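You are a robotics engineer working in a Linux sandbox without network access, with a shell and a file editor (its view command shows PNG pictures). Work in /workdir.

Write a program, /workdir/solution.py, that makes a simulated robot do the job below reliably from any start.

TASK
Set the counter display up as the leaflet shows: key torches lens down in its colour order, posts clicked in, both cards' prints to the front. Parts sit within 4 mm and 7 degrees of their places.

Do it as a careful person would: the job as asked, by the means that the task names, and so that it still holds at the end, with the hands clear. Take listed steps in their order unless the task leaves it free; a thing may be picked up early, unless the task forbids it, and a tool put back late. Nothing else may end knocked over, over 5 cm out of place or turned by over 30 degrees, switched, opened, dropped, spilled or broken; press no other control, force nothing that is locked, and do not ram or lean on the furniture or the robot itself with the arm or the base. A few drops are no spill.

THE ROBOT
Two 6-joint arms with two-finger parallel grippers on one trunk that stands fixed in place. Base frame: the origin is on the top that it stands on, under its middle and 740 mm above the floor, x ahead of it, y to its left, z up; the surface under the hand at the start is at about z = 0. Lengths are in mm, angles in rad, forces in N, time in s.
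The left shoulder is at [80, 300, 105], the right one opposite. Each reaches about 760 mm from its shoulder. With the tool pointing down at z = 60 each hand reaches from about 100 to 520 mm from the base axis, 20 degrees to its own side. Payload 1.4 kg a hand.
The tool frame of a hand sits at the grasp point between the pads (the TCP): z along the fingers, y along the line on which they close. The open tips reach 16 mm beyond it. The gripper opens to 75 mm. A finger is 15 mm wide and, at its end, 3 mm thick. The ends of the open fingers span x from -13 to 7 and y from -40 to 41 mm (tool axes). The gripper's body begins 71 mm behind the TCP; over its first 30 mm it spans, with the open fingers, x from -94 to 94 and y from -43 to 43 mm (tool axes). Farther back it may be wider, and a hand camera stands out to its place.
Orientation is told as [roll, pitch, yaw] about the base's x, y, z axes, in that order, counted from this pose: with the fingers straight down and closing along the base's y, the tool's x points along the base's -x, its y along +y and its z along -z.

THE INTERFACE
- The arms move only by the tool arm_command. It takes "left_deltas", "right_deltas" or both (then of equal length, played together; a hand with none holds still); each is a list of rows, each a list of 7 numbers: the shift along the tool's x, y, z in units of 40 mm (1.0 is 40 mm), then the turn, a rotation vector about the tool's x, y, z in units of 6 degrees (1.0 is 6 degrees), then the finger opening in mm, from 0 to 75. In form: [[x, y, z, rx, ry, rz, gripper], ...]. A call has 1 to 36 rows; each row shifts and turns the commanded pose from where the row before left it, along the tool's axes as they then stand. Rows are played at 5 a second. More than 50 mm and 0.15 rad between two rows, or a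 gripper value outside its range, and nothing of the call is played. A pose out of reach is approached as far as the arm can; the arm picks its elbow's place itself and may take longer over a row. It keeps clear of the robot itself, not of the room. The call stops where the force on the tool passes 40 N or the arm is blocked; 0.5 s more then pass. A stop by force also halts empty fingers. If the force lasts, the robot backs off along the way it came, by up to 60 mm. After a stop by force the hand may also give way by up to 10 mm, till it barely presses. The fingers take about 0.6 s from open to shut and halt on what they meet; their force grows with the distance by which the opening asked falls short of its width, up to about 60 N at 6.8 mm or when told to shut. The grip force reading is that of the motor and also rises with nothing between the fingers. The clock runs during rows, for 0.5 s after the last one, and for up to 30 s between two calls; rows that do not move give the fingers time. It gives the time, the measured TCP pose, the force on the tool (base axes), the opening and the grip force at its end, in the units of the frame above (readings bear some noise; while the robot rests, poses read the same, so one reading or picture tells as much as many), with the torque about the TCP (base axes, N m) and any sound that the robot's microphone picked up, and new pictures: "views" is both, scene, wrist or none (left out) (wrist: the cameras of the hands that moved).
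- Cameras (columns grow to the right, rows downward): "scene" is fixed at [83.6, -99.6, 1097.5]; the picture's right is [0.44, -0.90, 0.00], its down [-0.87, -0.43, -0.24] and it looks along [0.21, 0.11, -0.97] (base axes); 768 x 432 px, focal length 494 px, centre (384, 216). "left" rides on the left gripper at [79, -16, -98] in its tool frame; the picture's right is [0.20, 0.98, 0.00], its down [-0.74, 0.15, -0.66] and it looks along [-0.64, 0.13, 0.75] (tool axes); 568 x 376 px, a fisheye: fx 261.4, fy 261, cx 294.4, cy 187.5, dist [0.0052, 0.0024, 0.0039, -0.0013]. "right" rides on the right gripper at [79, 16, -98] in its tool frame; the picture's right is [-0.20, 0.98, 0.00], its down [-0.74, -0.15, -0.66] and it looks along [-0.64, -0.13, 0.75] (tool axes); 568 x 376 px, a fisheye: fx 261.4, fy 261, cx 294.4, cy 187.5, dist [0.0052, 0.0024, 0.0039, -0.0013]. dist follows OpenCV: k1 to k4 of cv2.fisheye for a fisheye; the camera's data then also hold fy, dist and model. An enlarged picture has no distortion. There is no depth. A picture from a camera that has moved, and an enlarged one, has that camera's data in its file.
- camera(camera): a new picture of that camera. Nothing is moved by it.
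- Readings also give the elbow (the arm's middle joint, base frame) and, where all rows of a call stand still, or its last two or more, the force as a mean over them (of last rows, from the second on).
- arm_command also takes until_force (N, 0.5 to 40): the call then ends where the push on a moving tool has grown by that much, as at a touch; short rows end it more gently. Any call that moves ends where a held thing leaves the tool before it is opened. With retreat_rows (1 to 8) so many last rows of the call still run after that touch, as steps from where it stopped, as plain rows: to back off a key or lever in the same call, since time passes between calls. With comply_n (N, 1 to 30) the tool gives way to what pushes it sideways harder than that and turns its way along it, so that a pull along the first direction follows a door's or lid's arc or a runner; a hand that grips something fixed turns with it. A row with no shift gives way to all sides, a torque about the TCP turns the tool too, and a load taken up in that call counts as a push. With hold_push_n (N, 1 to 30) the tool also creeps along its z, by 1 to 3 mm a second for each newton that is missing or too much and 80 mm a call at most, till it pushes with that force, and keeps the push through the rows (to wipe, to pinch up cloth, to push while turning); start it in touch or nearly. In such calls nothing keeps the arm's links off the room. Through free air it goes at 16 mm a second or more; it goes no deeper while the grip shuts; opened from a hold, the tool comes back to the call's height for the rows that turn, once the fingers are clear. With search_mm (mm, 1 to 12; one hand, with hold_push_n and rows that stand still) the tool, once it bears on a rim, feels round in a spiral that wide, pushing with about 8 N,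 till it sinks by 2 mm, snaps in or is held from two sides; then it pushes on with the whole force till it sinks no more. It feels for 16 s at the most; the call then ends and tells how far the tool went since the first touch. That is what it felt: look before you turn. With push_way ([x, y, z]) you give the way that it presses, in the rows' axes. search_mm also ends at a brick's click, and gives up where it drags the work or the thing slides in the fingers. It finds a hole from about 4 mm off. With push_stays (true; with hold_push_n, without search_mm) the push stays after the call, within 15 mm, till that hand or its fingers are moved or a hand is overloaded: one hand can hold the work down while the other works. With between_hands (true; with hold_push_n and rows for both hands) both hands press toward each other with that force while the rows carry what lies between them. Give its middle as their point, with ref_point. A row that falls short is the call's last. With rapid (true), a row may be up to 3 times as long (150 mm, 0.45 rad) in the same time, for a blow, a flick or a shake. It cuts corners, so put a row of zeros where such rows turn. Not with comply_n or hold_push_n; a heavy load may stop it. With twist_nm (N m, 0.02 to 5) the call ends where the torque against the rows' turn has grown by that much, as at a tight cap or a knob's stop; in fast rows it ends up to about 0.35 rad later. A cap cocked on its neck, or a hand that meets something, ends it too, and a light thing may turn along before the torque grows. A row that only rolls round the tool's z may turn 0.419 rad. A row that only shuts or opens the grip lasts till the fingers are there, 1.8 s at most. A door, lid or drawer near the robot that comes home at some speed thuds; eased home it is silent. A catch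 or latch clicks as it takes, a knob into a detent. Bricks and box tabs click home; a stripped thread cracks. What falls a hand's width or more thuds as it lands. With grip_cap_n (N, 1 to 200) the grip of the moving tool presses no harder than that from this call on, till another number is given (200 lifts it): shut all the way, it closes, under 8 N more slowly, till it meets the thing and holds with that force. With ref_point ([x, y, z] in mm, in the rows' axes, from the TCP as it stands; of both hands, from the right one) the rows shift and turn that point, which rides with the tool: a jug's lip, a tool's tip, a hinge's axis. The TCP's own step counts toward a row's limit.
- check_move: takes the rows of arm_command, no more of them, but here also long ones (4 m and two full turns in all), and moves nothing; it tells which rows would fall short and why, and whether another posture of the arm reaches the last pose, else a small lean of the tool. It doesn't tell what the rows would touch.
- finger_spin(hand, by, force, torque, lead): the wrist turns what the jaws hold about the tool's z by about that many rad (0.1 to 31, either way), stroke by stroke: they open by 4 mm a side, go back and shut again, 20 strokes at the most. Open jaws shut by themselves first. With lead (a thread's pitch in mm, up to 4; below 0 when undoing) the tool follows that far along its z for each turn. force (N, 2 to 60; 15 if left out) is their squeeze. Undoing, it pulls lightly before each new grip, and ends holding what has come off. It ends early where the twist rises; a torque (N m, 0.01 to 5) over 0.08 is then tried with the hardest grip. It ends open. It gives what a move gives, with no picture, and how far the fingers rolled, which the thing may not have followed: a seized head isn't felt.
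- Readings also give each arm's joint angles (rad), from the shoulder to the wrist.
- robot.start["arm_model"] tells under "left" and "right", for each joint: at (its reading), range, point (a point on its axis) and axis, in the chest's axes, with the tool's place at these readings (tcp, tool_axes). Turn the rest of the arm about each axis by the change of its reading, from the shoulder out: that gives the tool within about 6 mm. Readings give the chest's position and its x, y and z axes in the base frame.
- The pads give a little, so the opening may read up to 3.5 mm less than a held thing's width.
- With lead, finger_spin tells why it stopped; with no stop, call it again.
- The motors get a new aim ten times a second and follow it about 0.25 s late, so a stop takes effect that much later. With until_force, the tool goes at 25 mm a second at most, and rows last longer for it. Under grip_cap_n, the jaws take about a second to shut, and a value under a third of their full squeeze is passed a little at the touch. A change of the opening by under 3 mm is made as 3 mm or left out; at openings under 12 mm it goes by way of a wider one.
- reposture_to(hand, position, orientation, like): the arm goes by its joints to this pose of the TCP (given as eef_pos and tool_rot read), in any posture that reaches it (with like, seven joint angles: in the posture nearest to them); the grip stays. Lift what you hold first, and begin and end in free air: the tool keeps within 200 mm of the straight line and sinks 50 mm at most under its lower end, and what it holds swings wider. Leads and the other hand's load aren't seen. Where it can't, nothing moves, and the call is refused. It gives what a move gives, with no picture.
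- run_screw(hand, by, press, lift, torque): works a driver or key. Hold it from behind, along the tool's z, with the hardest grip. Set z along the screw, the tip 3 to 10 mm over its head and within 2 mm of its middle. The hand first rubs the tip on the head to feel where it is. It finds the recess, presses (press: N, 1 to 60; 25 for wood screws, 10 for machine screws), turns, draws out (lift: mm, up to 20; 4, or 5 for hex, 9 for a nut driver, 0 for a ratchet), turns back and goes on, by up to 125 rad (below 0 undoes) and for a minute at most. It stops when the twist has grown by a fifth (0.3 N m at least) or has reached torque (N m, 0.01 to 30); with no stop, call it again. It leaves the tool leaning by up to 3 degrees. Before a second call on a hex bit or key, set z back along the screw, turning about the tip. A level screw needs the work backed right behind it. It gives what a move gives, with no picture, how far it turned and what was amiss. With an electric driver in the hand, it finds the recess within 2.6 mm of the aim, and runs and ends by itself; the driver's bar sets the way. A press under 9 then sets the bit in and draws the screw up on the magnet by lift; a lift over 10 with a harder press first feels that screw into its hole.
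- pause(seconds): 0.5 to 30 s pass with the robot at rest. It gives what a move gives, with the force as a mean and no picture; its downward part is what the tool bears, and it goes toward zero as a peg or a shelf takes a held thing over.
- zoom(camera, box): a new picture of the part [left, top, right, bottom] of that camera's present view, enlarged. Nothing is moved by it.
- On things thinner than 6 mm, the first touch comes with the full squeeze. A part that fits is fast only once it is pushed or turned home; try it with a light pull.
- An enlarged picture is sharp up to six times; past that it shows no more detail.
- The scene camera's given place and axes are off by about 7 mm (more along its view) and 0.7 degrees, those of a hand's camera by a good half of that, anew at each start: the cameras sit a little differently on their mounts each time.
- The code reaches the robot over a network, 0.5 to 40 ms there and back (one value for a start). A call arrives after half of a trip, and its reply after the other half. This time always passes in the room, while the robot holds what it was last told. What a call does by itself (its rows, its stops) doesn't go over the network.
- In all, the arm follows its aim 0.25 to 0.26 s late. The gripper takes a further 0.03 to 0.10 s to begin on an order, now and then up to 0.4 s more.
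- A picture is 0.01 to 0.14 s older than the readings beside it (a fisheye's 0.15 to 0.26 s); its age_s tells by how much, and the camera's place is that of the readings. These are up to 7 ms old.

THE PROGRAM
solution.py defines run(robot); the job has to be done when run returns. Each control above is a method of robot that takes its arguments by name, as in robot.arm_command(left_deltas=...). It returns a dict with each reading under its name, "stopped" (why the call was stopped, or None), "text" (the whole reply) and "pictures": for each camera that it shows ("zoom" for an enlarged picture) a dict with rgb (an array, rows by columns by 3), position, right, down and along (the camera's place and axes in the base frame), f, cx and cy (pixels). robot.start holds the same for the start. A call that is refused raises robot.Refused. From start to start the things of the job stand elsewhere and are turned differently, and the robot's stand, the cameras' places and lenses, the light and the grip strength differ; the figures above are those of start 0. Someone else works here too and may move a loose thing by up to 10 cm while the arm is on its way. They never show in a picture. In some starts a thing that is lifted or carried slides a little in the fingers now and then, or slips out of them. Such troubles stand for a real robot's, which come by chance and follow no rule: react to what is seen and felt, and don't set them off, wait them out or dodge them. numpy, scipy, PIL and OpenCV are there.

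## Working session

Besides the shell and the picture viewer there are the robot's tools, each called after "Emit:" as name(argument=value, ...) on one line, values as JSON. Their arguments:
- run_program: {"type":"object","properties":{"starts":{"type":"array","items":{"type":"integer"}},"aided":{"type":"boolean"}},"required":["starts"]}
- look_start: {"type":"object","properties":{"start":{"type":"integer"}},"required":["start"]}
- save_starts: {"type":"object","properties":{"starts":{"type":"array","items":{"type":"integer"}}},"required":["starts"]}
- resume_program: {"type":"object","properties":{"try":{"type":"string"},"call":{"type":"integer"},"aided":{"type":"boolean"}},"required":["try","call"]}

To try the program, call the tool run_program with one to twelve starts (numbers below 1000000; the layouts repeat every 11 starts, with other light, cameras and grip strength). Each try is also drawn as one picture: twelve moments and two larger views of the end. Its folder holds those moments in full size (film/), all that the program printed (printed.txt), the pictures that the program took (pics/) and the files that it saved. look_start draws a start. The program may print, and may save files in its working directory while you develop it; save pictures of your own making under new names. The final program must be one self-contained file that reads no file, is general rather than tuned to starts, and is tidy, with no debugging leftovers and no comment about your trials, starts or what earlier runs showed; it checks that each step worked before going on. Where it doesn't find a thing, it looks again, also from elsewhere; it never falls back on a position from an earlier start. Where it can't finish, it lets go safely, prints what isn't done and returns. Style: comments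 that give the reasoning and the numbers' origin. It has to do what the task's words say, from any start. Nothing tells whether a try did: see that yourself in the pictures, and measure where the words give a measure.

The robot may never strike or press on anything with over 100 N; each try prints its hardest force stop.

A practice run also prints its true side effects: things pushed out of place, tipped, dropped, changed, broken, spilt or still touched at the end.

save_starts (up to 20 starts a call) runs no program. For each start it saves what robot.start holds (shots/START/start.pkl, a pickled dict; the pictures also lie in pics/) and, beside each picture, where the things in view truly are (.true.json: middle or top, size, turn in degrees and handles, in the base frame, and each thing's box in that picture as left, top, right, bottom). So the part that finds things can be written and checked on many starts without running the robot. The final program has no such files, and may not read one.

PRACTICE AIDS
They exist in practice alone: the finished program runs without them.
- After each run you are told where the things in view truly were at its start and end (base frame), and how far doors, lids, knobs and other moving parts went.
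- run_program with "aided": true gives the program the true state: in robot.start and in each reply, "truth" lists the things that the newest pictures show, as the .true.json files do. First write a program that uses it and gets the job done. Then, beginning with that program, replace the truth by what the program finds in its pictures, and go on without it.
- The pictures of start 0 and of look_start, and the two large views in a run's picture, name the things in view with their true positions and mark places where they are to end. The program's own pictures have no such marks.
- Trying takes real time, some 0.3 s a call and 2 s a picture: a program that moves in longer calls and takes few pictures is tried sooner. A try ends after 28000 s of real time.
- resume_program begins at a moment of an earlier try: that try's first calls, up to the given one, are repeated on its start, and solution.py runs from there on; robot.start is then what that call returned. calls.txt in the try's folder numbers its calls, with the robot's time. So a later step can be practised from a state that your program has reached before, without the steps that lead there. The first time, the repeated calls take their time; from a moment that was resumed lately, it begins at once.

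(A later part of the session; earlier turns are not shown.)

```bash
cd /workdir; cat src/b_belief.py src/d_parts.py
```

```text
# ----------------------------------------------------------------------------
# What is believed: one Kalman filter over all poses and calibrations
# ----------------------------------------------------------------------------
class Belief:
    """The errors of all poses, with their joint covariance.

    The hands lie some degrees from where they are read, and the parts' lead-ins are under 2 mm wide. In one
    filter every look at a part also calibrates the arm that looks, and a held part and its seat that show in
    the same picture are known to each other much better than either is known in the room."""

    def __init__(self):
        self.x, self.P = np.zeros(0), np.zeros((0, 0))

    def add(self, sigma):
        first = len(self.x)
        self.x = np.r_[self.x, np.zeros(len(sigma))]
        self.P = block_diag(self.P, np.diag(np.square(sigma)))
        return slice(first, len(self.x))

    def fade(self, part, keep, covariance):
        """Keeps a share of what is known of some errors; the rest is drawn anew with that covariance."""
        self.x[part] *= keep
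        self.P[part] *= keep
        self.P[:, part] *= keep
        self.P[part, part] += (1 - keep ** 2) * covariance


def spread(xy, z, lean, yaw):
    """Standard deviations of a pose, from mm and degrees."""
    return np.array([xy, xy, z, lean * DEG, lean * DEG, yaw * DEG])


# How far a thing may have gone unseen: on the table, in a seat, and in the fingers (the tool's axes).
NUDGED = spread(4, 0.02, 0.02, 4)
ASKEW = spread(4, 3, 3, 4)  # fallen on something else
LIFTED = spread(0.7, 3, 1.5, 1)
SPUN = spread(0.7, 3, 1.5, 8)  # a round foot in a cup
CAUGHT = spread(0.2, 0.1, 0.4, 0.3)  # a post that has clicked in
SLID = np.array([3, 0.5, 3, 1.5 * DEG, 5 * DEG, 1.5 * DEG])


class Frame:
    """An uncertain pose that may ride on a parent's."""

    def __init__(self, belief, home, sigma, parent=None):
        self.belief, self.home, self.parent = belief, home, parent
        self.part, self.found = belief.add(sigma), True

    @property
    def local(self):
        return self.home @ from_vector(self.belief.x[self.part])

    @property
    def pose(self):
        return self.local if self.parent is None else self.parent.pose @ self.local

    def twists(self):
        """How the pose moves with each of the belief's errors (6 x errors, in the room's axes)."""
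        A = np.zeros((6, len(self.belief.x))) if self.parent is None else self.parent.twists()
        A[:, self.part] = twist_map(self.pose)
        return A

    def rides_on(self, other):
        return self is other or (self.parent is not None and self.parent.rides_on(other))

    @property
    def known(self):
        return self.found and (self.parent is None or self.parent.known)


class Thing(Frame):
    """A loose part of some kind. Its slack is how far it may have gone unseen from where it is believed."""

    def __init__(self, belief, kind):
        super().__init__(belief, np.eye(4), np.ones(6))
        self.kind, self.shape, self.name = kind, kind.shape, kind.name
        self.found, self.slack, self.seat, self.fell = False, np.eye(6), None, False

    @property
    def centre(self):
        return apply(self.pose, self.shape.centre)

    def covariance(self, sigma, about=None):
        """Deviations along and about a frame (else the room's axes at the thing's middle), as a covariance."""
        B = twist_map(inv(self.pose) @ (shift(*self.centre) if about is None else about)) * sigma
        return B @ B.T

    def put(self, pose, sigma, slack, parent=None, about=None):
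        """Forgets where the thing was; from now on it is at this pose, on the table or on a parent."""
        self.parent, self.home = parent, pose if parent is None else inv(parent.pose) @ pose
        self.found, self.seat = True, None
        self.belief.fade(self.part, 0.0, np.zeros((6, 6)))
        self.belief.P[self.part, self.part] = self.covariance(sigma, about)
        self.slack = self.covariance(slack, about)

    def doubt(self, P, times):
        P[self.part, self.part] += times ** 2 * self.slack

    @property
    def stack(self):
        """The thing and all that it stands on, the lowest first."""
        return (self.parent.stack if isinstance(self.parent, Thing) else []) + [self]

    def blocks(self):
        return placed(self.pose, self.kind.blocks)
# ----------------------------------------------------------------------------
# The parts. All sizes were measured by fitting these shapes to close pictures. Each has its origin in the
# middle of its underside, x to the right and y to the back as it stands in the display.
# ----------------------------------------------------------------------------
COLOURS = {"table": (135, 155, 168), "navy": (70, 76, 100), "black": (62, 62, 60), "white": (215, 212, 200),
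           "grey": (135, 135, 133), "red": (200, 55, 50), "yellow": (220, 178, 45), "green": (70, 170, 80),
           "purple": (150, 95, 190), "blue": (45, 75, 150), "print": (175, 172, 160)}
TORCH_COLOURS = ("red", "yellow", "green", "purple")
HALF_TURN = turn(z=np.pi)
BASE_TOP, RACK_TOP, POST_LENGTH, GROOVE_FOOT, CUP_DEPTH, CAP_DEPTH = 10.0, 6.0, 155.0, 85.0, 15.0, 8.0
CUPS = (-72, -24, 24, 72)
LEAFLET_LEAN = turn(x=-31.2 * DEG)
LEAFLET_DISCS = apply(LEAFLET_LEAN, [(x, 0, z) for z in (55.1, 31.3) for x in (66, 89.2, 112.4, 135.2)])


def plate(hx, hy, radius, top, y=0.0):
    arc = radius * np.array([(np.cos(a) - 1, np.sin(a) - 1) for a in np.linspace(0, np.pi / 2, 5)]) + [hx, hy]
    return [(sx * u, y + sy * v, z) for u, v in arc for sx, sy, z in box((1, -1), (1, -1), (0, top))]


def wall(thickness, foot, top, lead):
    """The section of a wall round a seat, from the inside out, with its chamfered lead-in."""
    return [(0, foot), (thickness, foot), (thickness, top), (lead, top), (0, top - 1.15 * lead)]


def collar(x, y, hx, hy, section):
    """Four walls round a seat with the inner half sizes hx and hy."""
    outer = section[1][0]
    return ([[(x + e * (hx + outer), y + s * (hy + u), z) for u, z in section for e in (1, -1)] for s in (1, -1)]
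            + [[(x + s * (hx + u), y + e * hy, z) for u, z in section for e in (1, -1)] for s in (1, -1)])


def cup(x, foot, sides=20):
    # The polygon is a little wider than the circle, so that it has the same mean radius.
    angles, wider = np.linspace(0, 2 * np.pi, sides + 1), 1 + (np.pi / sides) ** 2 / 3
    return [[(x + wider * (13.63 + u) * np.cos(a), wider * (13.63 + u) * np.sin(a), z)
             for u, z in wall(3.37, foot, foot + CUP_DEPTH, 1.6) for a in pair] for pair in zip(angles, angles[1:])]


def oval(hx, front, back, z, power=2.0, sides=20):
    """A level section; a power over 2 makes it squarer than an ellipse."""
    angles = np.arange(sides) * 2 * np.pi / sides
    c, s = np.cos(angles), np.sin(angles)
    r = (np.abs(c) ** power + np.abs(s) ** power) ** (-1 / power)
    return np.c_[hx * r * c, (back + front) / 2 + (back - front) / 2 * r * s, np.full(sides, z)]


def painted(solids, colour):
    return [Piece(corners, colour) for corners in solids]


def outline_of(blocks, colour):
    """A rough shape from blocks."""
    return Shape([Piece(apply(T, np.array(plate(hx, hy, r, 2 * hz)) - [0, 0, hz]), colour) for T, (hx, hy, hz, r) in blocks])


def pinches(at, closing, approach, width, depth, leans, cost=0.0, room=8.0):
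    """Grasps (tool pose, width, opening, cost) that take a spot depth mm behind the fingertips.

    A positive lean tilts the hand toward its camera. The finger is a wedge whose middle runs 20 degrees off
    the tool's z, so a lean near that centres it on the spot and gives the camera its best view."""
    pad = shift(*(-FINGER_BACK * depth - (1, 0, TIP)))
    return [(from_axes(sign * np.array(closing), approach, np.array(at, float)) @ turn(y=-lean * DEG) @ pad,
             width, min(width + 2 * room, 75), cost + ((lean - 15) / (35 if lean > 15 else 25)) ** 2)
            for sign in (1, -1) for lean in leans]


def level(angle):
    return np.array([np.cos(angle * DEG), np.sin(angle * DEG), 0])


def lying(shape, *turns):
    """The poses in which a shape rests on the table after these turns."""
    return [moved(T, -Z * apply(T, shape.corners)[:, 2].min()) for T in turns]


class Kind:
    """One sort of part: how it looks, what room it takes, how it rests and how it may be taken."""

    def __init__(self, name, shape, blocks, rests=(np.eye(4),), grasps=(), squeeze=25, twins=(np.eye(4),), signs=None,
                 flats=None, makeshifts=()):
        self.name, self.shape, self.blocks, self.rests = name, shape, blocks, rests
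        # If flats is given, it is steady enough to be set in only with the pads closing along that axis.
        self.grasps, self.squeeze, self.twins, self.flats = list(grasps), squeeze, twins, flats
        # Further grasps, which serve only to get it out of an awkward place.
        self.makeshifts = list(makeshifts)
        # It is sought by the colours in signs and by a rough shape. It most likely rests in the first way.
        self.oddness = [0.0] + [0.2 if T[2, 2] ** 2 > 0.9 else 0.1 for T in rests[1:]]
        self.yaws = (0, 360)
        colour = shape.pieces[0].colour
        self.signs = signs or (("white", "grey") if colour in ("white", "grey") else (colour,))
        self.sketch = shape if len(shape.pieces) < 12 else outline_of(blocks, colour)
        # Points along the blocks' edges, for the room that it needs while it is carried.
        points = []
        for T, size in blocks:
            for k in range(3):
                spans = [(-h, h) for h in size[:3]]
                spans[k] = np.linspace(-size[k], size[k], 2 + int(size[k] / 15))
                points.append(apply(T, box(*spans)))
        self.points = np.unique(np.vstack(points).round(3), axis=0)


LEANS = (-45, -30, -15, 0, 12, 24, 36, 48, 60)
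ON_SIDES = (turn(x=np.pi / 2), turn(x=-np.pi / 2))
BOTH_WAYS = (np.eye(4), HALF_TURN)


def base_kind():
    solids = [plate(116, 72, 6, BASE_TOP)] + collar(0, -63.2, 40.6, 2, wall(3.7, BASE_TOP, 19.6, 1.5))
    blocks = [block((-116, 116), (-72, 72), (0, BASE_TOP), 6), block((-44.3, 44.3), (-68.9, -57.5), (0, 19.6))]
    for y in (20.9, -29.1):
        solids += collar(0, y, 96.65, 20.63, wall(3.2, BASE_TOP, 14.7, 1.2))
    for x in (-100, 100):
        solids += collar(x, 59.05, 9.2, 7.2, wall(3.6, BASE_TOP, 30, 1.5))
        blocks += [block((x - 12.8, x + 12.8), (48.2, 69.9), (0, 30)), block((0.966 * x, x), (-53, 44.7), (0, 14.7))]
    blocks += [block((-100, 100), ys, (0, 14.7)) for ys in ((-53, -49.7), (-8.5, 0.3), (41.5, 44.7))]
    # It is too wide for the hand; the two ribs between its pockets run over its centre of mass.
    grasps = pinches((0, -4.1, 13.4), Y, -Z, 8.8, 1.5, (0, 8, 16), room=9)
    return Kind("base", Shape(painted(solids, "navy")), blocks, grasps=grasps, squeeze=60)


def step_kind(name, height):
    deck = height - CUP_DEPTH
    shape = Shape(painted([box((-96, 96), (-20, 20), (0, deck))] + [p for x in CUPS for p in cup(x, deck)], "white"))
    blocks = [block((-96, 96), (-20, 20), (0, deck))] + [block((x - 17, x + 17), (-17, 17), (deck, height), 17) for x in CUPS]
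    grasps = pinches((0, 0, max(deck - 10, 5)), Y, -Z, 40, 8 if deck > 15 else 1.5, LEANS, room=6)
    for x, angle in itertools.product(CUPS[1:3], range(0, 180, 30)):
        grasps += pinches((x, 0, height - 5), level(angle), -Z, 34, 6, LEANS, 0.5 + deck / 30, room=4.5)
    for side in (Y, -Y):  # for a step that lies on its side
        grasps += pinches((0, 0, deck / 2) + 8 * side, Z, -side, deck, 8, LEANS, 2, room=6)
    grasps += pinches((0, 0, deck / 2), Y, Z, 40, 8, LEANS, 2, room=6)
    # At the end of its reach the hand leans far outward, for which only the rim of a cup leaves room.
    rims = [grasp for x, angle in itertools.product(CUPS, range(0, 180, 30))
            for grasp in pinches((x, 0, height - 3), level(angle), -Z, 34, 3, (-45, -30, -15, 24, 36, 48), 3 + abs(x) / 30, room=4)]
    return Kind(name, shape, blocks, lying(shape, np.eye(4), *ON_SIDES, turn(x=np.pi)), grasps, 35, BOTH_WAYS, makeshifts=rims)


def torch_kind(colour):
    """Its z runs from the lens to the tail, and its white crank lies toward -y."""
    head = [oval(r, -r, r, z) for r, z in ((12.9, 0), (12.65, 7), (12.3, 14), (10.35, 22))]
    body = [oval(*s, 2.2) for s in ((9.6, -10, 10.5, 22), (9.7, -13.8, 14.6, 26), (10.6, -15.2, 17, 31), (11.6, -15.6, 17.9, 38),
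                                    (11.4, -15.8, 17.7, 45), (10.45, -15.1, 16.5, 51), (8.85, -12, 14.1, 56),
                                    (6.7, -8.1, 10.7, 59.5), (3.3, -1.8, 5.8, 62.4))]
    rim = oval(6.6, -19.2, 18.3, 0, 3.4)[:, :2]
    crank = [(k * x - 0.4 - 0.02 * z, y, 40.5 + m * z) for x, z in rim
             for k, y, m in ((1, -13.4, 1), (0.86, -17.2 + 1.6 * max(0, z / 18.5) ** 2 - 0.02 * z, 0.9))]
    lens = [Piece(np.vstack([oval(r, -r, r, z) for z in (front, 1)]), name) for r, front, name in ((10.4, -0.04, "grey"), (8.95, -0.08, "white"))]
    shape = Shape(painted([np.vstack(head), np.vstack(body)], colour) + [Piece(crank, "white")] + lens, True)
    blocks = [block((-12.8, 12.8), (-12.8, 12.8), (0, 23), 12.8), block((-11.5, 11.5), (-15, 18), (25, 56), 10.5),
              block((-7, 7), (-10, 13), (56, 62.5), 6), block((-5, 5), (-18, -12), (22, 50), 3), block((-4, 4), (-16.4, -12), (50, 59), 2)]
    # It lies on its head's rim and its body, rolled 15 degrees toward the crank.
    rests = [shift(z=12.8) @ turn(y=93 * DEG) @ turn(z=roll * DEG) for roll in (165, 15)] + [np.eye(4)]
    # The flats of the body are for setting it in; the head is for picking it up. Neither touches the crank or
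    # the switch beside the neck.
    grasps = [(T, w, o, cost + 3 * (T[1, 0] > 0)) for T, w, o, cost in pinches((0, 0, 42), X, -Z, 23, 10, (0, 15, 25, 35, 50))]
    for angle in (-30, -15, 0, 15, 30, 150, 165, 180, 195, 210):
        grasps += pinches((0, 0, 8), level(angle + 90), -level(angle), 25.3, 7.5, LEANS)
    # Close to an arm's foot the camera may bar these; then it is drawn out by its round belly or by its two ends.
    makeshifts = []
    for angle in (-15, 0, 15, 165, 180, 195):
        makeshifts += pinches((0, 1, 31.2), Z, -level(angle), 62.4, 3, LEANS, 4)
        for skew, width, cost in ((0, 35, 2.5), (-0.6, 38, 5), (0.6, 38, 5)):
            makeshifts += pinches((0, 0, 42), unit(level(angle + 90) + skew * Z), -level(angle), width, 4, LEANS, cost)
    return Kind(colour + " torch", shape, blocks, rests, grasps, 20, flats=X, makeshifts=makeshifts)


def post_kind():
    top = POST_LENGTH
    lips = [[(x * hx, s * y, z) for x in (1, -1) for hx, y, z in (
        (9, 2.1, GROOVE_FOOT), (9, 7, GROOVE_FOOT), (9, 7, top - 3), (9, 2.1, top - 3), (8, 6, top), (8, 3.65, top))] for s in (1, -1)]
    web = [(x * hx, s * 2.1, z) for x in (1, -1) for s in (1, -1) for hx, z in ((3.1, GROOVE_FOOT), (3.1, top - 3.2), (1.55, top))]
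    shape = Shape(painted([box((-9, 9), (-7, 7), (0, GROOVE_FOOT)), web] + lips, "white"))
    grasps = []
    for closing, across, width in ((X, Y, 18), (Y, X, 14)):
        # From a lean of 36 degrees on, the post's foot is out of the camera's view.
        for leans, cost in ((LEANS[:6], 0), (LEANS[6:] + (75,), 1.5)):
            grasps += pinches((0, 0, top - 16), closing, -Z, width, 10, leans, cost)
        for side in (across, -across):
            grasps += pinches((0, 0, 85), closing, side, width, 3.5, LEANS, 2)
    return Kind("post", shape, [block((-9, 9), (-7, 7), (0, top))],
                lying(shape, np.eye(4), ON_SIDES[0], turn(y=np.pi / 2)), grasps, 40, BOTH_WAYS)


def card_kind(name, hx, height, prints):
    """A card with the patches of its print, (colour, corners), on the side toward -y."""
    face = [(s * x, z) for s in (1, -1) for x, z in ((hx - 2.5, 0), (hx, 4), (hx, height))]
    pieces = [Piece([(x, y, z) for x, z in face for y in (-1.5, 1.5)], "white")]
    pieces += [Piece([(x, y, z) for x, z in corners for y in (-1.52 - 0.01 * k, -1.4)], colour)
               for k, (colour, corners) in enumerate(prints)]
    shape = Shape(pieces)
    depth = height / 10
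    grasps = pinches((0, 0, height - depth), Y, -Z, 3, depth, range(-60, 61, 10), room=7)
    for x in (-0.45 * hx, 0.45 * hx):  # off the middle it is less steady, but two hands can hold it at once
        grasps += pinches((x, 0, height - depth), Y, -Z, 3, depth, range(-60, 61, 15), 4, room=7)
    for side in (Y, -Y):  # for a card that lies flat
        grasps += pinches((0, 0, height / 2) + 0.3 * side, Z, -side, height, 0.5, (0,), 4, room=6)
    return Kind(name, shape, [block((-hx, hx), (-1.5, 1.5), (0, height))], lying(shape, *ON_SIDES), grasps, 20,
                signs=["white", "grey"] + [colour for colour, _ in prints])


def cap_kind():
    shape = Shape([Piece([(a * x, b * y, z) for a in (1, -1) for b in (1, -1)
                          for x, y, z in ((12, 10, 0), (12, 10, 13), (8, 6, 16))], "navy")])
    grasps = []
    for closing, across, width in ((X, Y, 24), (Y, X, 20)):
        grasps += pinches((0, 0, 8), closing, -Z, width, 4, range(-45, 226, 15))
        for side in (4, -4):  # for a cap that lies close to something
            grasps += pinches(8 * Z + side * across, closing, -Z, width, 4, (-36, -24, -12, 12), 3)
    # At the end of its reach the hand may be able to lean only about a diagonal.
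    corners = [grasp for x in (12, -12) for grasp in pinches((0, 0, 8), unit(np.array([x, 10, 0])), -Z, 30, 4, LEANS, 5)]
    rests = lying(shape, np.eye(4), ON_SIDES[0], turn(y=np.pi / 2), turn(x=np.pi))
    return Kind("cap", shape, [block((-12, 12), (-10, 10), (0, 16))], rests, grasps, 20, BOTH_WAYS, makeshifts=corners)


def rack_kind():
    """The holder in which the posts and cards stand at first; its origin is under the price card."""
    solids, blocks = [plate(124, 44, 3, RACK_TOP, 26)], [block((-124, 124), (-18, 70), (0, RACK_TOP))]
    grasps = []
    for x, y, hx, hy, top in ((-100, 0, 9.8, 7.8, 26), (100, 0, 9.8, 7.8, 26), (0, 0, 40.8, 2.1, 16), (0, 52, 97.2, 2.1, 20)):
        solids += collar(x, y, hx, hy, wall(3.2, RACK_TOP, top, 1.2))
        blocks.append(block((x - hx - 3.2, x + hx + 3.2), (y - hy - 3.2, y + hy + 3.2), (0, top)))
        if x:
            grasps += pinches((x, 0, 18), X, -Z, 26, 6, LEANS) + pinches((x, 0, 18), Y, -Z, 22, 6, LEANS)
    return Kind("rack", Shape(painted(solids, "grey")), blocks, grasps=grasps, squeeze=60, signs=("white", "grey", "blue", "yellow"))


def patch(xs, zs):
    return list(itertools.product(xs, zs))


def leaflet_kind():
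    """A leaning board. Its panel "FROM ABOVE" is a dark frame round two pale strips, with a disc for each torch."""
    def sheet(xs, zs, layer, colour):
        return Piece(apply(LEAFLET_LEAN, box(xs, (-0.05 * layer, 1), zs)), colour)

    panel = [sheet((45.4, 155.7), (10.3, 78.8), 1, "navy")] + [sheet((55, 146), zs, 2, "print") for zs in ((22.5, 40), (46.5, 64))]
    kind = Kind("leaflet", Shape([sheet((-211.5, 211.5), (0, 300), 0, "white")] + panel),
                placed(LEAFLET_LEAN, [block((-214, 214), (-2, 150), (0, 303))]), signs=("navy", "black") + TORCH_COLOURS)
    kind.sketch = Shape([sheet((33, 168), (2, 86), 0, "white")] + panel)
    kind.yaws = (-130, -49)  # it faces the robot
    return kind


BASE, RACK, POST, CAP, LEAFLET = base_kind(), rack_kind(), post_kind(), cap_kind(), leaflet_kind()
LOW_STEP, TALL_STEP = step_kind("low step", 23), step_kind("tall step", 47)
TORCHES = {colour: torch_kind(colour) for colour in TORCH_COLOURS}
HEADER = card_kind("header card", 96.5, 60, [("blue", patch((-96, 96), (4.5, 59.5))), ("white", oval(13.6, 16.4, 43.6, 0)[:, :2] - (76.9, 0)),
                                             ("white", patch((-70, -57), (21.5, 38.5))),
                                             ("yellow", patch([-57], (23.2, 36.8)) + patch([96], (4.5, 59.5)))])
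PRICE = card_kind("price card", 40, 34, [("red", patch((-39.4, 39.4), (4.5, 33.3))), ("white", np.array(plate(23.9, 9.5, 6.5, 0, 21.8))[:, :2])])
FINGER_SHAPES = [Shape(painted([finger_points(pair, 100) * [1, side, 1] for pair in zip(FINGER[:, 0], FINGER[1:, 0])], "black"))
                 for side in (1, -1)]
WRIST_SHAPE = outline_of([block(*PALM), block((-77, -11), (-33, 33), (-166, -100), 33)], "black")
CAMERA_SHAPES = {side: Shape(painted([box((68, 108), (y - 18, y + 18), (-132, -92)),
                                      np.vstack([box([75], (y - 9, y + 9), (-128, -108)), box([-15], (-9, 9), (-135, -110))])], "black"))
                 for side, y in (("left", -16), ("right", 16))}
# The pole between the arms leans back to a joint and carries a head; triangulated from the scene pictures.
POLE_SHAPE = Shape(painted([box((-45, 45), (-45, 45), (0, 95)), box((-165, -60), (-70, 70), (635, 715))] + [
    np.vstack([box((x - 24, x + 24), (-24, 24), [z]) for x, z in ends]) for ends in (((0, 95), (-155, 546)), ((-155, 546), (-150, 680)))], "navy"))
LINK_SHAPES = {k: Shape([Piece(np.vstack([box(*[(v - 0.9 * r, v + 0.9 * r) for v in ball]) for *ball, r in balls]), "black")])
               for k, balls in LINK_BALLS.items()}
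```

```bash
cd /workdir; cat src/i_plan.py src/f_find.py
```

```text
# ----------------------------------------------------------------------------
# Choosing hands and grasps
# ----------------------------------------------------------------------------
class Seat:
    """Where a part belongs: its pose on a parent, how deep it goes in there, other parts that guide it, and
    how high above its place a catch holds it till it is pressed."""

    def __init__(self, parent, local, depth, guides=(), catch=0.0):
        self.parent, self.local, self.depth, self.guides, self.catch = parent, local, depth, guides, catch
        self.clicked = False

    @property
    def pose(self):
        return self.parent.pose @ self.local

    def miss(self, thing):
        """How far a thing's middle and its turn are off."""
        middle = shift(*thing.shape.centre)
        return min((apart(self.pose @ twin @ middle, thing.pose @ middle) for twin in thing.kind.twins), key=lambda m: m[1])

    def receive(self, thing):
        slack = CAUGHT if self.catch else SPUN if thing.shape.smooth else LIFTED
        spun = yaw_of(inv(self.pose) @ thing.pose) * thing.shape.smooth
        thing.put(self.pose @ shift(z=self.catch * (not self.clicked)) @ turn(z=spun), slack / 2, slack, self.parent)
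        thing.seat = self

    def holds(self, thing, distance, angle):
        fast = self.clicked or not self.catch
        return thing.seat is self and thing.known and fast and all(np.less(self.miss(thing), (distance, angle * DEG)))


def shortfall(value, least, ample):
    """A cost that is 0 from ample on, grows to 4 at least, and bars what lies under that."""
    return np.where(value > least, 4 * (np.maximum(ample - value, 0) / (ample - least)) ** 2, np.inf)


def room(kind, poses, blocks):
    """The gap between a thing at these poses and some blocks, up to 150 mm."""
    return Obstacles(blocks, -np.inf).clearance(apply(poses, kind.points), 0, 150)


class Plan:
    """The next step that brings a thing toward its seat.

    Working back from the seat, it keeps for each hand and grasp the cost of finishing and the step that begins
    it: setting the thing in, handing it over, or laying it on the table to take it anew. A torch lies on the
    flats by which it has to be set in, and many parts lie out of the reach of the hand that sets them.
    After a failure, chance costs up to whim keep it from trying the same again."""

    def __init__(self, cell, thing, whim=0.0, without=()):
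        self.cell, self.thing, self.whim = cell, thing, whim
        self.holder = thing.parent if isinstance(thing.parent, Hand) else None
        self.grasps = thing.kind.grasps + (thing.kind.makeshifts if self.holder is None else [self.holder.grasp()])
        self.tools, self.widths, self.openings, costs = map(np.array, zip(*self.grasps))
        self.blocks = cell.fixed_blocks() + cell.thing_blocks([thing, *without])
        self.obstacles = Obstacles(self.blocks)
        own = Obstacles(placed(inv(thing.pose), [b for member in cell.group(thing) for b in member.blocks()]), -np.inf)
        self.costs = {}
        for hand in cell.hands.values():
            gaps = np.minimum(hand.hand_clearance(self.tools, own, self.openings, True),
                              hand.hand_clearance(self.tools, own, self.widths + 8, True))
            self.costs[hand] = np.where(gaps > 1, costs + whim * cell.random.random(len(costs)), np.inf)
            if self.holder:
                self.costs[hand][-1] = 0 if hand is self.holder else np.inf

    def access(self, hand, poses, lift, openings):
        """What it costs to have the thing at each pose in each grasp, and lifted from there (poses x grasps)."""
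        tools = np.asarray(poses)[:, None] @ self.tools
        able = np.isfinite(self.costs[hand]) & (apply(tools, (-44, 0, -100))[..., 2] > 50)
        q = hand.posture(np.array([tools[able], moved(tools[able], lift * Z)]))
        costs, openings = shortfall(leeway(q).min(0), 0.03, 0.25), np.broadcast_to(openings, able.shape)[able]
        for refused in hand.refusals:
            costs += 8 * (np.abs(q[0] - refused).max(1) < 0.2)
        reached = np.flatnonzero(np.isfinite(costs))
        for k in np.array_split(reached, range(1000, len(reached), 1000)) if len(reached) else ():
            costs[k] += shortfall(np.minimum(hand.clearance(q[0, k], self.obstacles, openings[k], True),
                                             hand.clearance(q[1, k], self.obstacles, openings[k]) + 1), 0.8, 6)
        result = np.full(able.shape, np.inf)
        result[able] = costs
        return result + self.whim * self.cell.random.random((len(result), 1))

    def taking(self, hand, poses, lift=30):
        return self.access(hand, poses, lift, self.openings) + self.costs[hand]

    def leaving(self, hand, poses, lift=30):
        return self.access(hand, poses, lift, released(self.widths))

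    def picking(self, hand):
        """What each grasp costs where the thing is now. Where room is short, the fingers open less."""
        poses, lift = [self.thing.pose], self.thing.seat.depth + 15 if self.thing.seat else 30
        return np.minimum(self.taking(hand, poses, lift), self.leaving(hand, poses, lift) + self.costs[hand] + 3)[0]

    def weakness(self, hand, poses):
        """A cost for the grasps in which the hand can't press hard on the thing at these poses."""
        q = np.nan_to_num(hand.posture(np.asarray(poses)[:, None] @ self.tools))
        return (46 - hand.strength(q, poses[0][:3, 3])) / 6

    def offer(self, hand, costs, step):
        """Keeps the best of some ways to finish (ways x grasps) where they beat the ones known."""
        for grasp in np.flatnonzero(costs.min(0) < self.finish[hand]):
            way = costs[:, grasp].argmin()
            self.finish[hand][grasp], self.steps[hand][grasp] = costs[way, grasp], step(way)

    def handovers(self, giver, taker, wanted):
        """Tries poses in the air between the arms, for the taker's best grasps and the giver's wanted ones."""
        random, worth = self.cell.random, self.finish[taker] + self.costs[taker]
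        if not (wanted.any() and np.isfinite(worth).any()):
            return
        tools = moved(np.tile(np.eye(4), (2500, 1, 1)), random.uniform((150, -110, 90), (340, 110, 210), (2500, 3)))
        tools[:, :3, :3] = Rotation.from_quat(random.normal(size=(2500, 4))).as_matrix()
        back = shift(*40 * FINGER_BACK)
        costs = shortfall(leeway(taker.posture(np.array([tools, tools @ back]))).min(0), 0.05, 0.3)
        tools, costs = tools[np.isfinite(costs)], costs[np.isfinite(costs)]
        for second in [k for k in np.argsort(worth)[:8] if np.isfinite(worth[k])]:
            hand = Obstacles(placed(self.tools[second], taker.hand_blocks(self.openings[second])), -np.inf)
            pair = shortfall(giver.hand_clearance(self.tools, hand, released(self.widths), True), 3, 12)
            firsts, poses = np.flatnonzero(np.isfinite(pair) & wanted), tools @ inv(self.tools[second])
            held = poses[:, None] @ self.tools[firsts]
            q = giver.posture(np.array([held, held @ back]))
            total = np.full((len(poses), len(self.tools)), np.inf)
            total[:, firsts] = shortfall(leeway(q).min(0), 0.05, 0.3) + costs[:, None] + pair[firsts] + worth[second] + 4
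            # The rest of the arms is checked only for the best few poses of each grasp.
            checked = np.full(total.shape, np.inf)
            for k, first in enumerate(firsts):
                best = [way for way in np.argsort(total[:, first])[:6] if total[way, first] < self.finish[giver][first]]
                if best:
                    gaps = np.minimum(giver.clearance(q[0, best, k], self.obstacles, 75),
                                      taker.clearance(taker.posture(tools[best]), self.obstacles, 75))
                    checked[best, first] = total[best, first] + shortfall(gaps, 15, 35)
            self.offer(giver, checked, lambda way: ("hand over", poses[way], self.grasps[second]))

    def set_downs(self):
        """Tries free places on the table, in each rest in which the thing is no more than twice as high as wide."""
        kind, random, finish = self.thing.kind, self.cell.random, {hand: costs.copy() for hand, costs in self.finish.items()}
        for rest, oddness in zip(kind.rests, kind.oddness):
            size = np.ptp(apply(rest, kind.shape.box), axis=0)
            if size[2] > 2 * size[:2].min():
                continue
            x, y, yaw = random.uniform((150, -450, 0), (470, 450, 2 * np.pi), (900, 3)).T
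            poses = on_table(x, y, yaw) @ shift(*-apply(rest, kind.shape.centre)[:2]) @ rest
            costs = shortfall(room(kind, poses, self.blocks), 20, 55) + 10 * oddness + 6
            best = np.argsort(costs)[:min(200, np.isfinite(costs).sum())]
            if len(best):
                poses, costs = poses[best], costs[best]
                costs += np.min([(self.taking(hand, poses) + finish[hand]).min(1) for hand in finish], 0)
                for hand in finish:
                    self.offer(hand, self.leaving(hand, poses) + costs[:, None], lambda way: ("lay down", poses[way]))

    def aim_for(self, seat):
        """Begins with the grasps in which a hand can set the thing in directly."""
        twins, flats = self.thing.kind.twins, self.thing.kind.flats
        unsteady = np.zeros(len(self.tools)) if flats is None else 30.0 * (np.abs(self.tools[:, :3, 1] @ flats) < 0.9)
        if self.holder:
            unsteady[-1] += 6 * self.holder.failures
        self.finish, self.steps = {hand: np.full(len(self.tools), np.inf) for hand in self.costs}, {hand: {} for hand in self.costs}
        for hand in self.costs:
            poses = [seat.pose @ twin for twin in twins]
            costs = self.leaving(hand, poses, seat.depth + 12) + unsteady + (self.weakness(hand, poses) if seat.catch else 0)
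            self.offer(hand, costs, lambda way: ("set in", seat, twins[way]))

    def next_step(self, seat):
        """The hand, and what it is to do: (hand, "take", grasp) or the step that begins the cheapest finish."""
        thing, hands = self.thing, list(self.costs)
        if self.holder:
            begin = {hand: np.r_[np.full(len(self.tools) - 1, np.inf), self.costs[hand][-1]] for hand in hands}
        else:
            begin = {hand: self.picking(hand) for hand in hands}
        # A makeshift is worth following up only if it reaches the thing where it is now.
        for hand in hands:
            self.costs[hand][(np.arange(len(self.tools)) >= len(thing.kind.grasps)) & np.isinf(begin[hand])] = np.inf
        self.aim_for(seat)
        # Each round lets the thing change hands or grasps once more; that is worth it only while the way is dear.
        for limit in (7, 16, 26, np.inf):
            hand = min(hands, key=lambda hand: (begin[hand] + self.finish[hand]).min())
            grasp = (begin[hand] + self.finish[hand]).argmin()
            self.cost = begin[hand][grasp] + self.finish[hand][grasp]
            if self.cost < limit:
                return (hand, *(self.steps[hand][grasp] if self.holder else ("take", self.grasps[grasp])))
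            if limit < 20:
                for giver, taker in (hands, hands[::-1]):
                    self.handovers(giver, taker, np.isfinite(begin[giver] if limit < 10 else self.costs[giver]))
            if 10 < limit < np.inf:
                self.set_downs()
        raise NoWay(f"no grasp brings the {thing.name} to its place")
# ----------------------------------------------------------------------------
# Finding things by their colours
# ----------------------------------------------------------------------------
def likeness():
    """How well a colour that is seen (column) bears out the one expected (row); the last is "hidden"."""
    table = np.pad(2 * np.eye(len(NAMES), dtype=np.float32) - 1, (0, 1))
    for a, b, worth in (("white", "grey", 0.9), ("navy", "black", 0.5), ("navy", "blue", 0.3), ("grey", "black", -0.3)):
        table[NAMES.index(a), NAMES.index(b)] = table[NAMES.index(b), NAMES.index(a)] = worth
    # Purple in the shade reads as navy, and a gloss on any colour as white or as the table's.
    table[NAMES.index("purple"), NAMES.index("navy")] = 0.3
    table[[NAMES.index(name) for name in TORCH_COLOURS], NAMES.index("white")] = 0
    # "print" stands for a busy drawing, which may show any colour but the table's.
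    table[NAMES.index("print"), 1:-1] = 0.6
    table[NAMES.index("print"), [NAMES.index("navy"), NAMES.index("black")]] = 0
    return table


LIKENESS, HIDDEN = likeness(), len(NAMES)
# Where the job's things may lie: between the table's edge and the back wall, and within the arms' reach.
TABLE_TOP = np.array([(-50, -750), (670, 800)])
PLAIN = (RACK, BASE, LOW_STEP, TALL_STEP)
# The leaflet's drawing is not known exactly enough to calibrate a camera by it; so it counts as good to 2 or 3 mm.
LEAFLET_TRUST = 0.002


def on_table_top(points):
    return ((points[..., :2] > TABLE_TOP[0]) & (points[..., :2] < TABLE_TOP[1])).all(-1)


def pixel_grid(low, high, step):
    return np.stack(np.meshgrid(*[np.arange(a, b + 0.01, step) for a, b in zip(low, high)]), -1)


def tint_of(view):
    """The camera's colour cast, from the bare table: the bluer half of what is not dark where it should lie."""
    pixels = pixel_grid((2, 2), view.size - 3, 6).reshape(-1, 2)
    x, y, _ = view.on_level(pixels, 0).T
    bare = (view.cast(pixels, view.scene)[1] < 0) & (x > 0) & (x < 520) & (y > -450) & (y < 800)
    if bare.sum() < 400:
        return None
    seen = view.sample(pixels[None, bare])[0]
    seen = seen[seen.mean(1) > np.percentile(seen.mean(1), 85) - 0.6]
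    seen = seen[np.argsort(seen @ (-2, 1, 1))][len(seen) // 2:]
    return np.median(seen, 0) - LOG_COLOURS[0]


def colours_at(view, pixels):
    """The nearest of the known colours; light and shade change the brightness, so that counts little."""
    off = (view.sample(pixels) - view.tint)[..., None, :] - LOG_COLOURS[:NAMES.index("print")]
    brightness = off.mean(-1, keepdims=True)
    return (((off - brightness) ** 2).sum(-1) + 0.1 * brightness[..., 0] ** 2).argmin(-1)


def new_colours(view, pixels, without, fallen):
    """The colours on a grid of pixels, but for those that show the robot or other known things. If a fallen thing
    is sought, a colour that does not belong on one of the plain low parts is kept too."""
    others = [body for body in view.scene if body not in without]
    _, owner, _, shown = view.cast(pixels.reshape(-1, 2), others)
    owner, shown, seen = owner.reshape(pixels.shape[:2]), shown.reshape(pixels.shape[:2]), colours_at(view, pixels)
    plain = np.isin(owner, [k for k, body in enumerate(others) if fallen and isinstance(body, Thing) and body.kind in PLAIN])
    hidden = ndimage.binary_dilation(plain & (LIKENESS[shown, seen] > -0.5) | ~plain & (owner >= 0)) | ~view.holds(pixels)
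    return np.where(hidden, HIDDEN, seen)


def blobs(view, kind, colours, pixels):
    """Spots on the table where a patch of the kind's colours has about its size."""
    sizes = np.sort(np.ptp(kind.sketch.box, axis=0))
    height = apply(kind.rests[0], kind.sketch.centre)[2]
    spots = []
    # White may run into the wall or the leaflet, so a print is also sought by itself.
    for signs in {tuple(kind.signs), tuple(name for name in kind.signs if name not in ("white", "grey"))} - {()}:
        mask = np.isin(colours, [NAMES.index(name) for name in signs])
        labels, count = ndimage.label(ndimage.binary_closing(ndimage.uniform_filter(mask * 1.0, 3) > 0.4, iterations=2))
        for k in range(1, count + 1):
            members = pixels[labels == k]
            spot = view.on_level(members.mean(0), height)
            depth = apply(inv(view.camera.pose), spot)[2]
            area = len(members) * ((pixels[0, 1, 0] - pixels[0, 0, 0]) * depth / view.f) ** 2
            if 0.12 < area / (sizes[1] * sizes[2]) < 3.5 and on_table_top(spot):
                spots.append((area, spot))
    return [spot for _, spot in sorted(spots, key=lambda s: -s[0])]


def resting_poses(view, group, spot):
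    """Lays the group's rough shape over the colours round a spot, in every rest and turn: (score, pose, oddness), best first."""
    kind, to_first = group[0].kind, inv(group[0].pose)
    parts = [(thing.kind.sketch, to_first @ thing.pose) for thing in group]
    radius = norm(np.vstack([apply(T, shape.box) for shape, T in parts]) - kind.sketch.centre, axis=1).max()
    middle, signs = view.pixels(spot), [NAMES.index(name) for name in kind.signs]
    step = radius * view.f / apply(inv(view.camera.pose), spot)[2] / 18
    seen = new_colours(view, pixel_grid(middle - 31 * step, middle + 31 * step, step), group, group[0].fell)
    window = pixel_grid(middle - 21 * step, middle + 21 * step, step)
    found = {}

    def lay(k, yaw):
        centre = apply(kind.rests[k], kind.sketch.centre)
        at = view.on_level(middle, centre[2])
        pose = on_table(*at[:2], yaw * DEG) @ shift(*-centre[:2]) @ kind.rests[k]
        shown = view.cast(window.reshape(-1, 2), [Fixture(shape, pose @ T) for shape, T in parts])[3].reshape(window.shape[:2])
        if np.isin(shown, signs).sum() >= 10:
            # The thing's colours earn where they show, and its own colour costs just outside its outline.
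            layers = [(LIKENESS[c][seen], shown == c) for c in np.unique(shown) if c]
            layers.append((-0.7 * np.isin(seen, signs), ndimage.binary_dilation(shown > 0, iterations=2) & (shown == 0)))
            score = sum(cv2.matchTemplate(np.float32(worth), np.float32(where), cv2.TM_CCORR) for worth, where in layers)
            places = view.on_level(pixel_grid(middle - 10 * step, middle + 10 * step, step).reshape(-1, 2), centre[2])
            score = np.where(on_table_top(places), score.ravel() / ((shown > 0).sum() + 5), -1)
            found[k, yaw] = (score.max() - kind.oddness[k], moved(pose, places[score.argmax()] - at), kind.oddness[k])

    for k in range(len(kind.rests)):
        for yaw in np.arange(*(kind.yaws if k or len(kind.twins) == 1 else (0, 180)), 20):
            lay(k, yaw)
    # A long shape fits badly a few degrees off, so the best turns are tried more finely.
    for finer, count in ((10, 4), (5, 3)):
        for (k, yaw), by in itertools.product(sorted(found, key=lambda key: -found[key][0])[:count], (finer, -finer)):
            if (k, yaw + by) not in found:
                lay(k, yaw + by)
    return sorted([*found.values(), (-1.0, shift(*spot), 0.0)], key=lambda f: -f[0])


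def colour_match(fit):
    """How well the colours agree where a fit has its things, from -1 to 1; less if most of them is hidden."""
    view, group = fit.view, fit.things
    fit.belief.x = fit.x.copy()
    sketches = [Fixture(thing.kind.sketch, thing.pose) for thing in group]
    uv = view.pixels(np.vstack([apply(sketch.pose, sketch.shape.box) for sketch in sketches]))
    step = np.ptp(uv, axis=0).max() / 50
    pixels = pixel_grid(uv.min(0) - 4 * step, uv.max(0) + 4 * step, step)
    shown = view.cast(pixels.reshape(-1, 2), sketches)[3].reshape(pixels.shape[:2])
    others = [body for body in view.scene if body not in group]
    foremost = view.cast(pixels.reshape(-1, 2), sketches + others)[1].reshape(shown.shape)
    seen = np.where(ndimage.binary_dilation(foremost >= len(group)) | ~view.holds(pixels), HIDDEN, colours_at(view, pixels))
    fit.belief.x = fit.start.copy()
    spilt = np.isin(seen, [NAMES.index(name) for name in group[0].kind.signs]) & ndimage.binary_dilation(shown > 0, iterations=3)
    spilt &= ~ndimage.binary_dilation(shown > 0)
    inside = (shown > 0) & (seen != HIDDEN)
    return (LIKENESS[shown, seen][inside].sum() - 0.7 * spilt.sum()) / max(inside.sum(), 0.7 * (shown > 0).sum(), 1)


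def propped(view, kind, pose):
    """Where a thing that seems to lie on the table in this pose would lie on the known things there: as low as it can."""
    centre, rise, (low, high) = apply(pose, kind.shape.centre), 0.0, kind.shape.box[[0, -1]]
    arms = apply(pose, box(*[np.linspace(a, b, 2 + int((b - a) / 7)) for a, b in zip(low, high)])) - centre
    above = Eye(Fixture(None, shift(*centre[:2], 5000) @ turn(x=np.pi)), 5000, 0)
    for _ in range(2):
        at = view.on_level(view.pixels(centre), centre[2] + rise)
        tops = 5000 - above.cast(above.pixels(at + 0.9 * arms), [body for body in view.scene if isinstance(body, Thing)])[0]
        # Nothing stays on top of a post.
        needed = np.where(tops < 110, np.maximum(tops, 0), 0) - np.maximum(centre[2] + arms[:, 2], 0)
        rise, along_x, along_y = linprog((1, 0, 0), -np.c_[np.ones(len(arms)), arms[:, :2]], -needed, bounds=[(0, None), (-1, 1), (-1, 1)]).x
    return shift(*view.on_level(view.pixels(centre), centre[2] + rise)) @ turn(np.arctan(along_y), -np.arctan(along_x)) @ shift(*-centre) @ pose


def suppose(thing, pose, askew):
    """Lets the belief hold that a thing lies somewhere about this pose."""
    slack = ASKEW if askew else spread(8, 6, 1, 3) if thing.kind is LEAFLET else NUDGED
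    thing.put(pose, spread(100, 10, 15, 30) if askew else spread(100, 0.02, 0.02, 30), slack)


def trials_at(view, group, spot):
    """Fits a group in its likeliest few poses round a spot: (rank, whether it passes, errors, pose, askew, group)."""
    thing, belief, trials, tried = group[0], group[0].belief, [], []
    poses = resting_poses(view, group, spot)
    for score, flat, oddness in poses:
        alike = [apart(flat @ twin, other)[1] < 28 * DEG for other in tried for twin in thing.kind.twins]
        if score < max(0.1, poses[0][0] - 0.2) or any(alike) or len(tried) == 4:
            continue
        tried.append(flat)
        raised = propped(view, thing.kind, flat) if thing.fell else flat
        for askew, pose in enumerate([flat, raised][:1 + (apart(flat, raised)[0] > 1)]):
            # The edges are sought close to where the colours are, but that tells nothing yet of the camera's place.
            suppose(thing, pose, askew)
            near = np.zeros_like(belief.P)
            near[thing.part, thing.part] = thing.covariance(spread(2.5 + np.ptp(thing.kind.sketch.box) / 70, 5, 1.5 + 4 * askew, 5))
            fit = Fit(view, group, belief.P.copy())
            worth = fit.refine(Fit(view, group, near).seek(3).x, (2.5, 1.5, 0.8)) - oddness / 2 - 0.05 * askew
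            colours = colour_match(fit)
            # In a clear view the right thing meets 0.65 of its edges or more; drawings and other things up to 0.55.
            trials.append((worth + 0.3 * colours + 0.5 * score, worth > 0.62 and colours > 0.3, fit.x, pose, askew, group))
    thing.found = False
    return trials


def recognise(view, groups, spot):
    """Settles in a close view whether one of the groups lies near the spot. If so, the belief takes it."""
    trials = [trial for group in groups for trial in trials_at(view, group, spot)]
    _, passes, *best = max(trials, key=lambda trial: trial[0], default=(0, False))
    if passes:
        x, pose, askew, group = best
        suppose(group[0], pose, askew)
        fit = Fit(view, group, group[0].belief.P)
        fit.refine(x, (0.8,))
        fit.accept(LEAFLET_TRUST if group[0].kind is LEAFLET else 1)


def colour_order(view, leaflet):
    """The torches' colours in the leaflet's panel, back row first and from the left; None if it can't be read."""
    belief, P = leaflet.belief, leaflet.belief.P.copy()
    leaflet.doubt(P, 1)
    fit = Fit(view, [leaflet], P).seek()
    if fit.match < 0.5:
        return None
    ring = np.array([level(a) for a in range(0, 360, 20)])[:, (0, 2, 1)] @ LEAFLET_LEAN[:3, :3].T
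    points = LEAFLET_DISCS[:, None] + np.vstack([2.5 * ring, 4.5 * ring])
    belief.x = fit.x
    seen = colours_at(view, view.pixels(apply(leaflet.pose, points)))
    fit.accept(LEAFLET_TRUST)
    shares = np.array([(seen == NAMES.index(name)).mean(1) for name in TORCH_COLOURS])
    order = [TORCH_COLOURS[k] for k in shares.argmax(0)]
    return order if shares.max(0).min() > 0.25 and sorted(order) == sorted(2 * TORCH_COLOURS) else None
```

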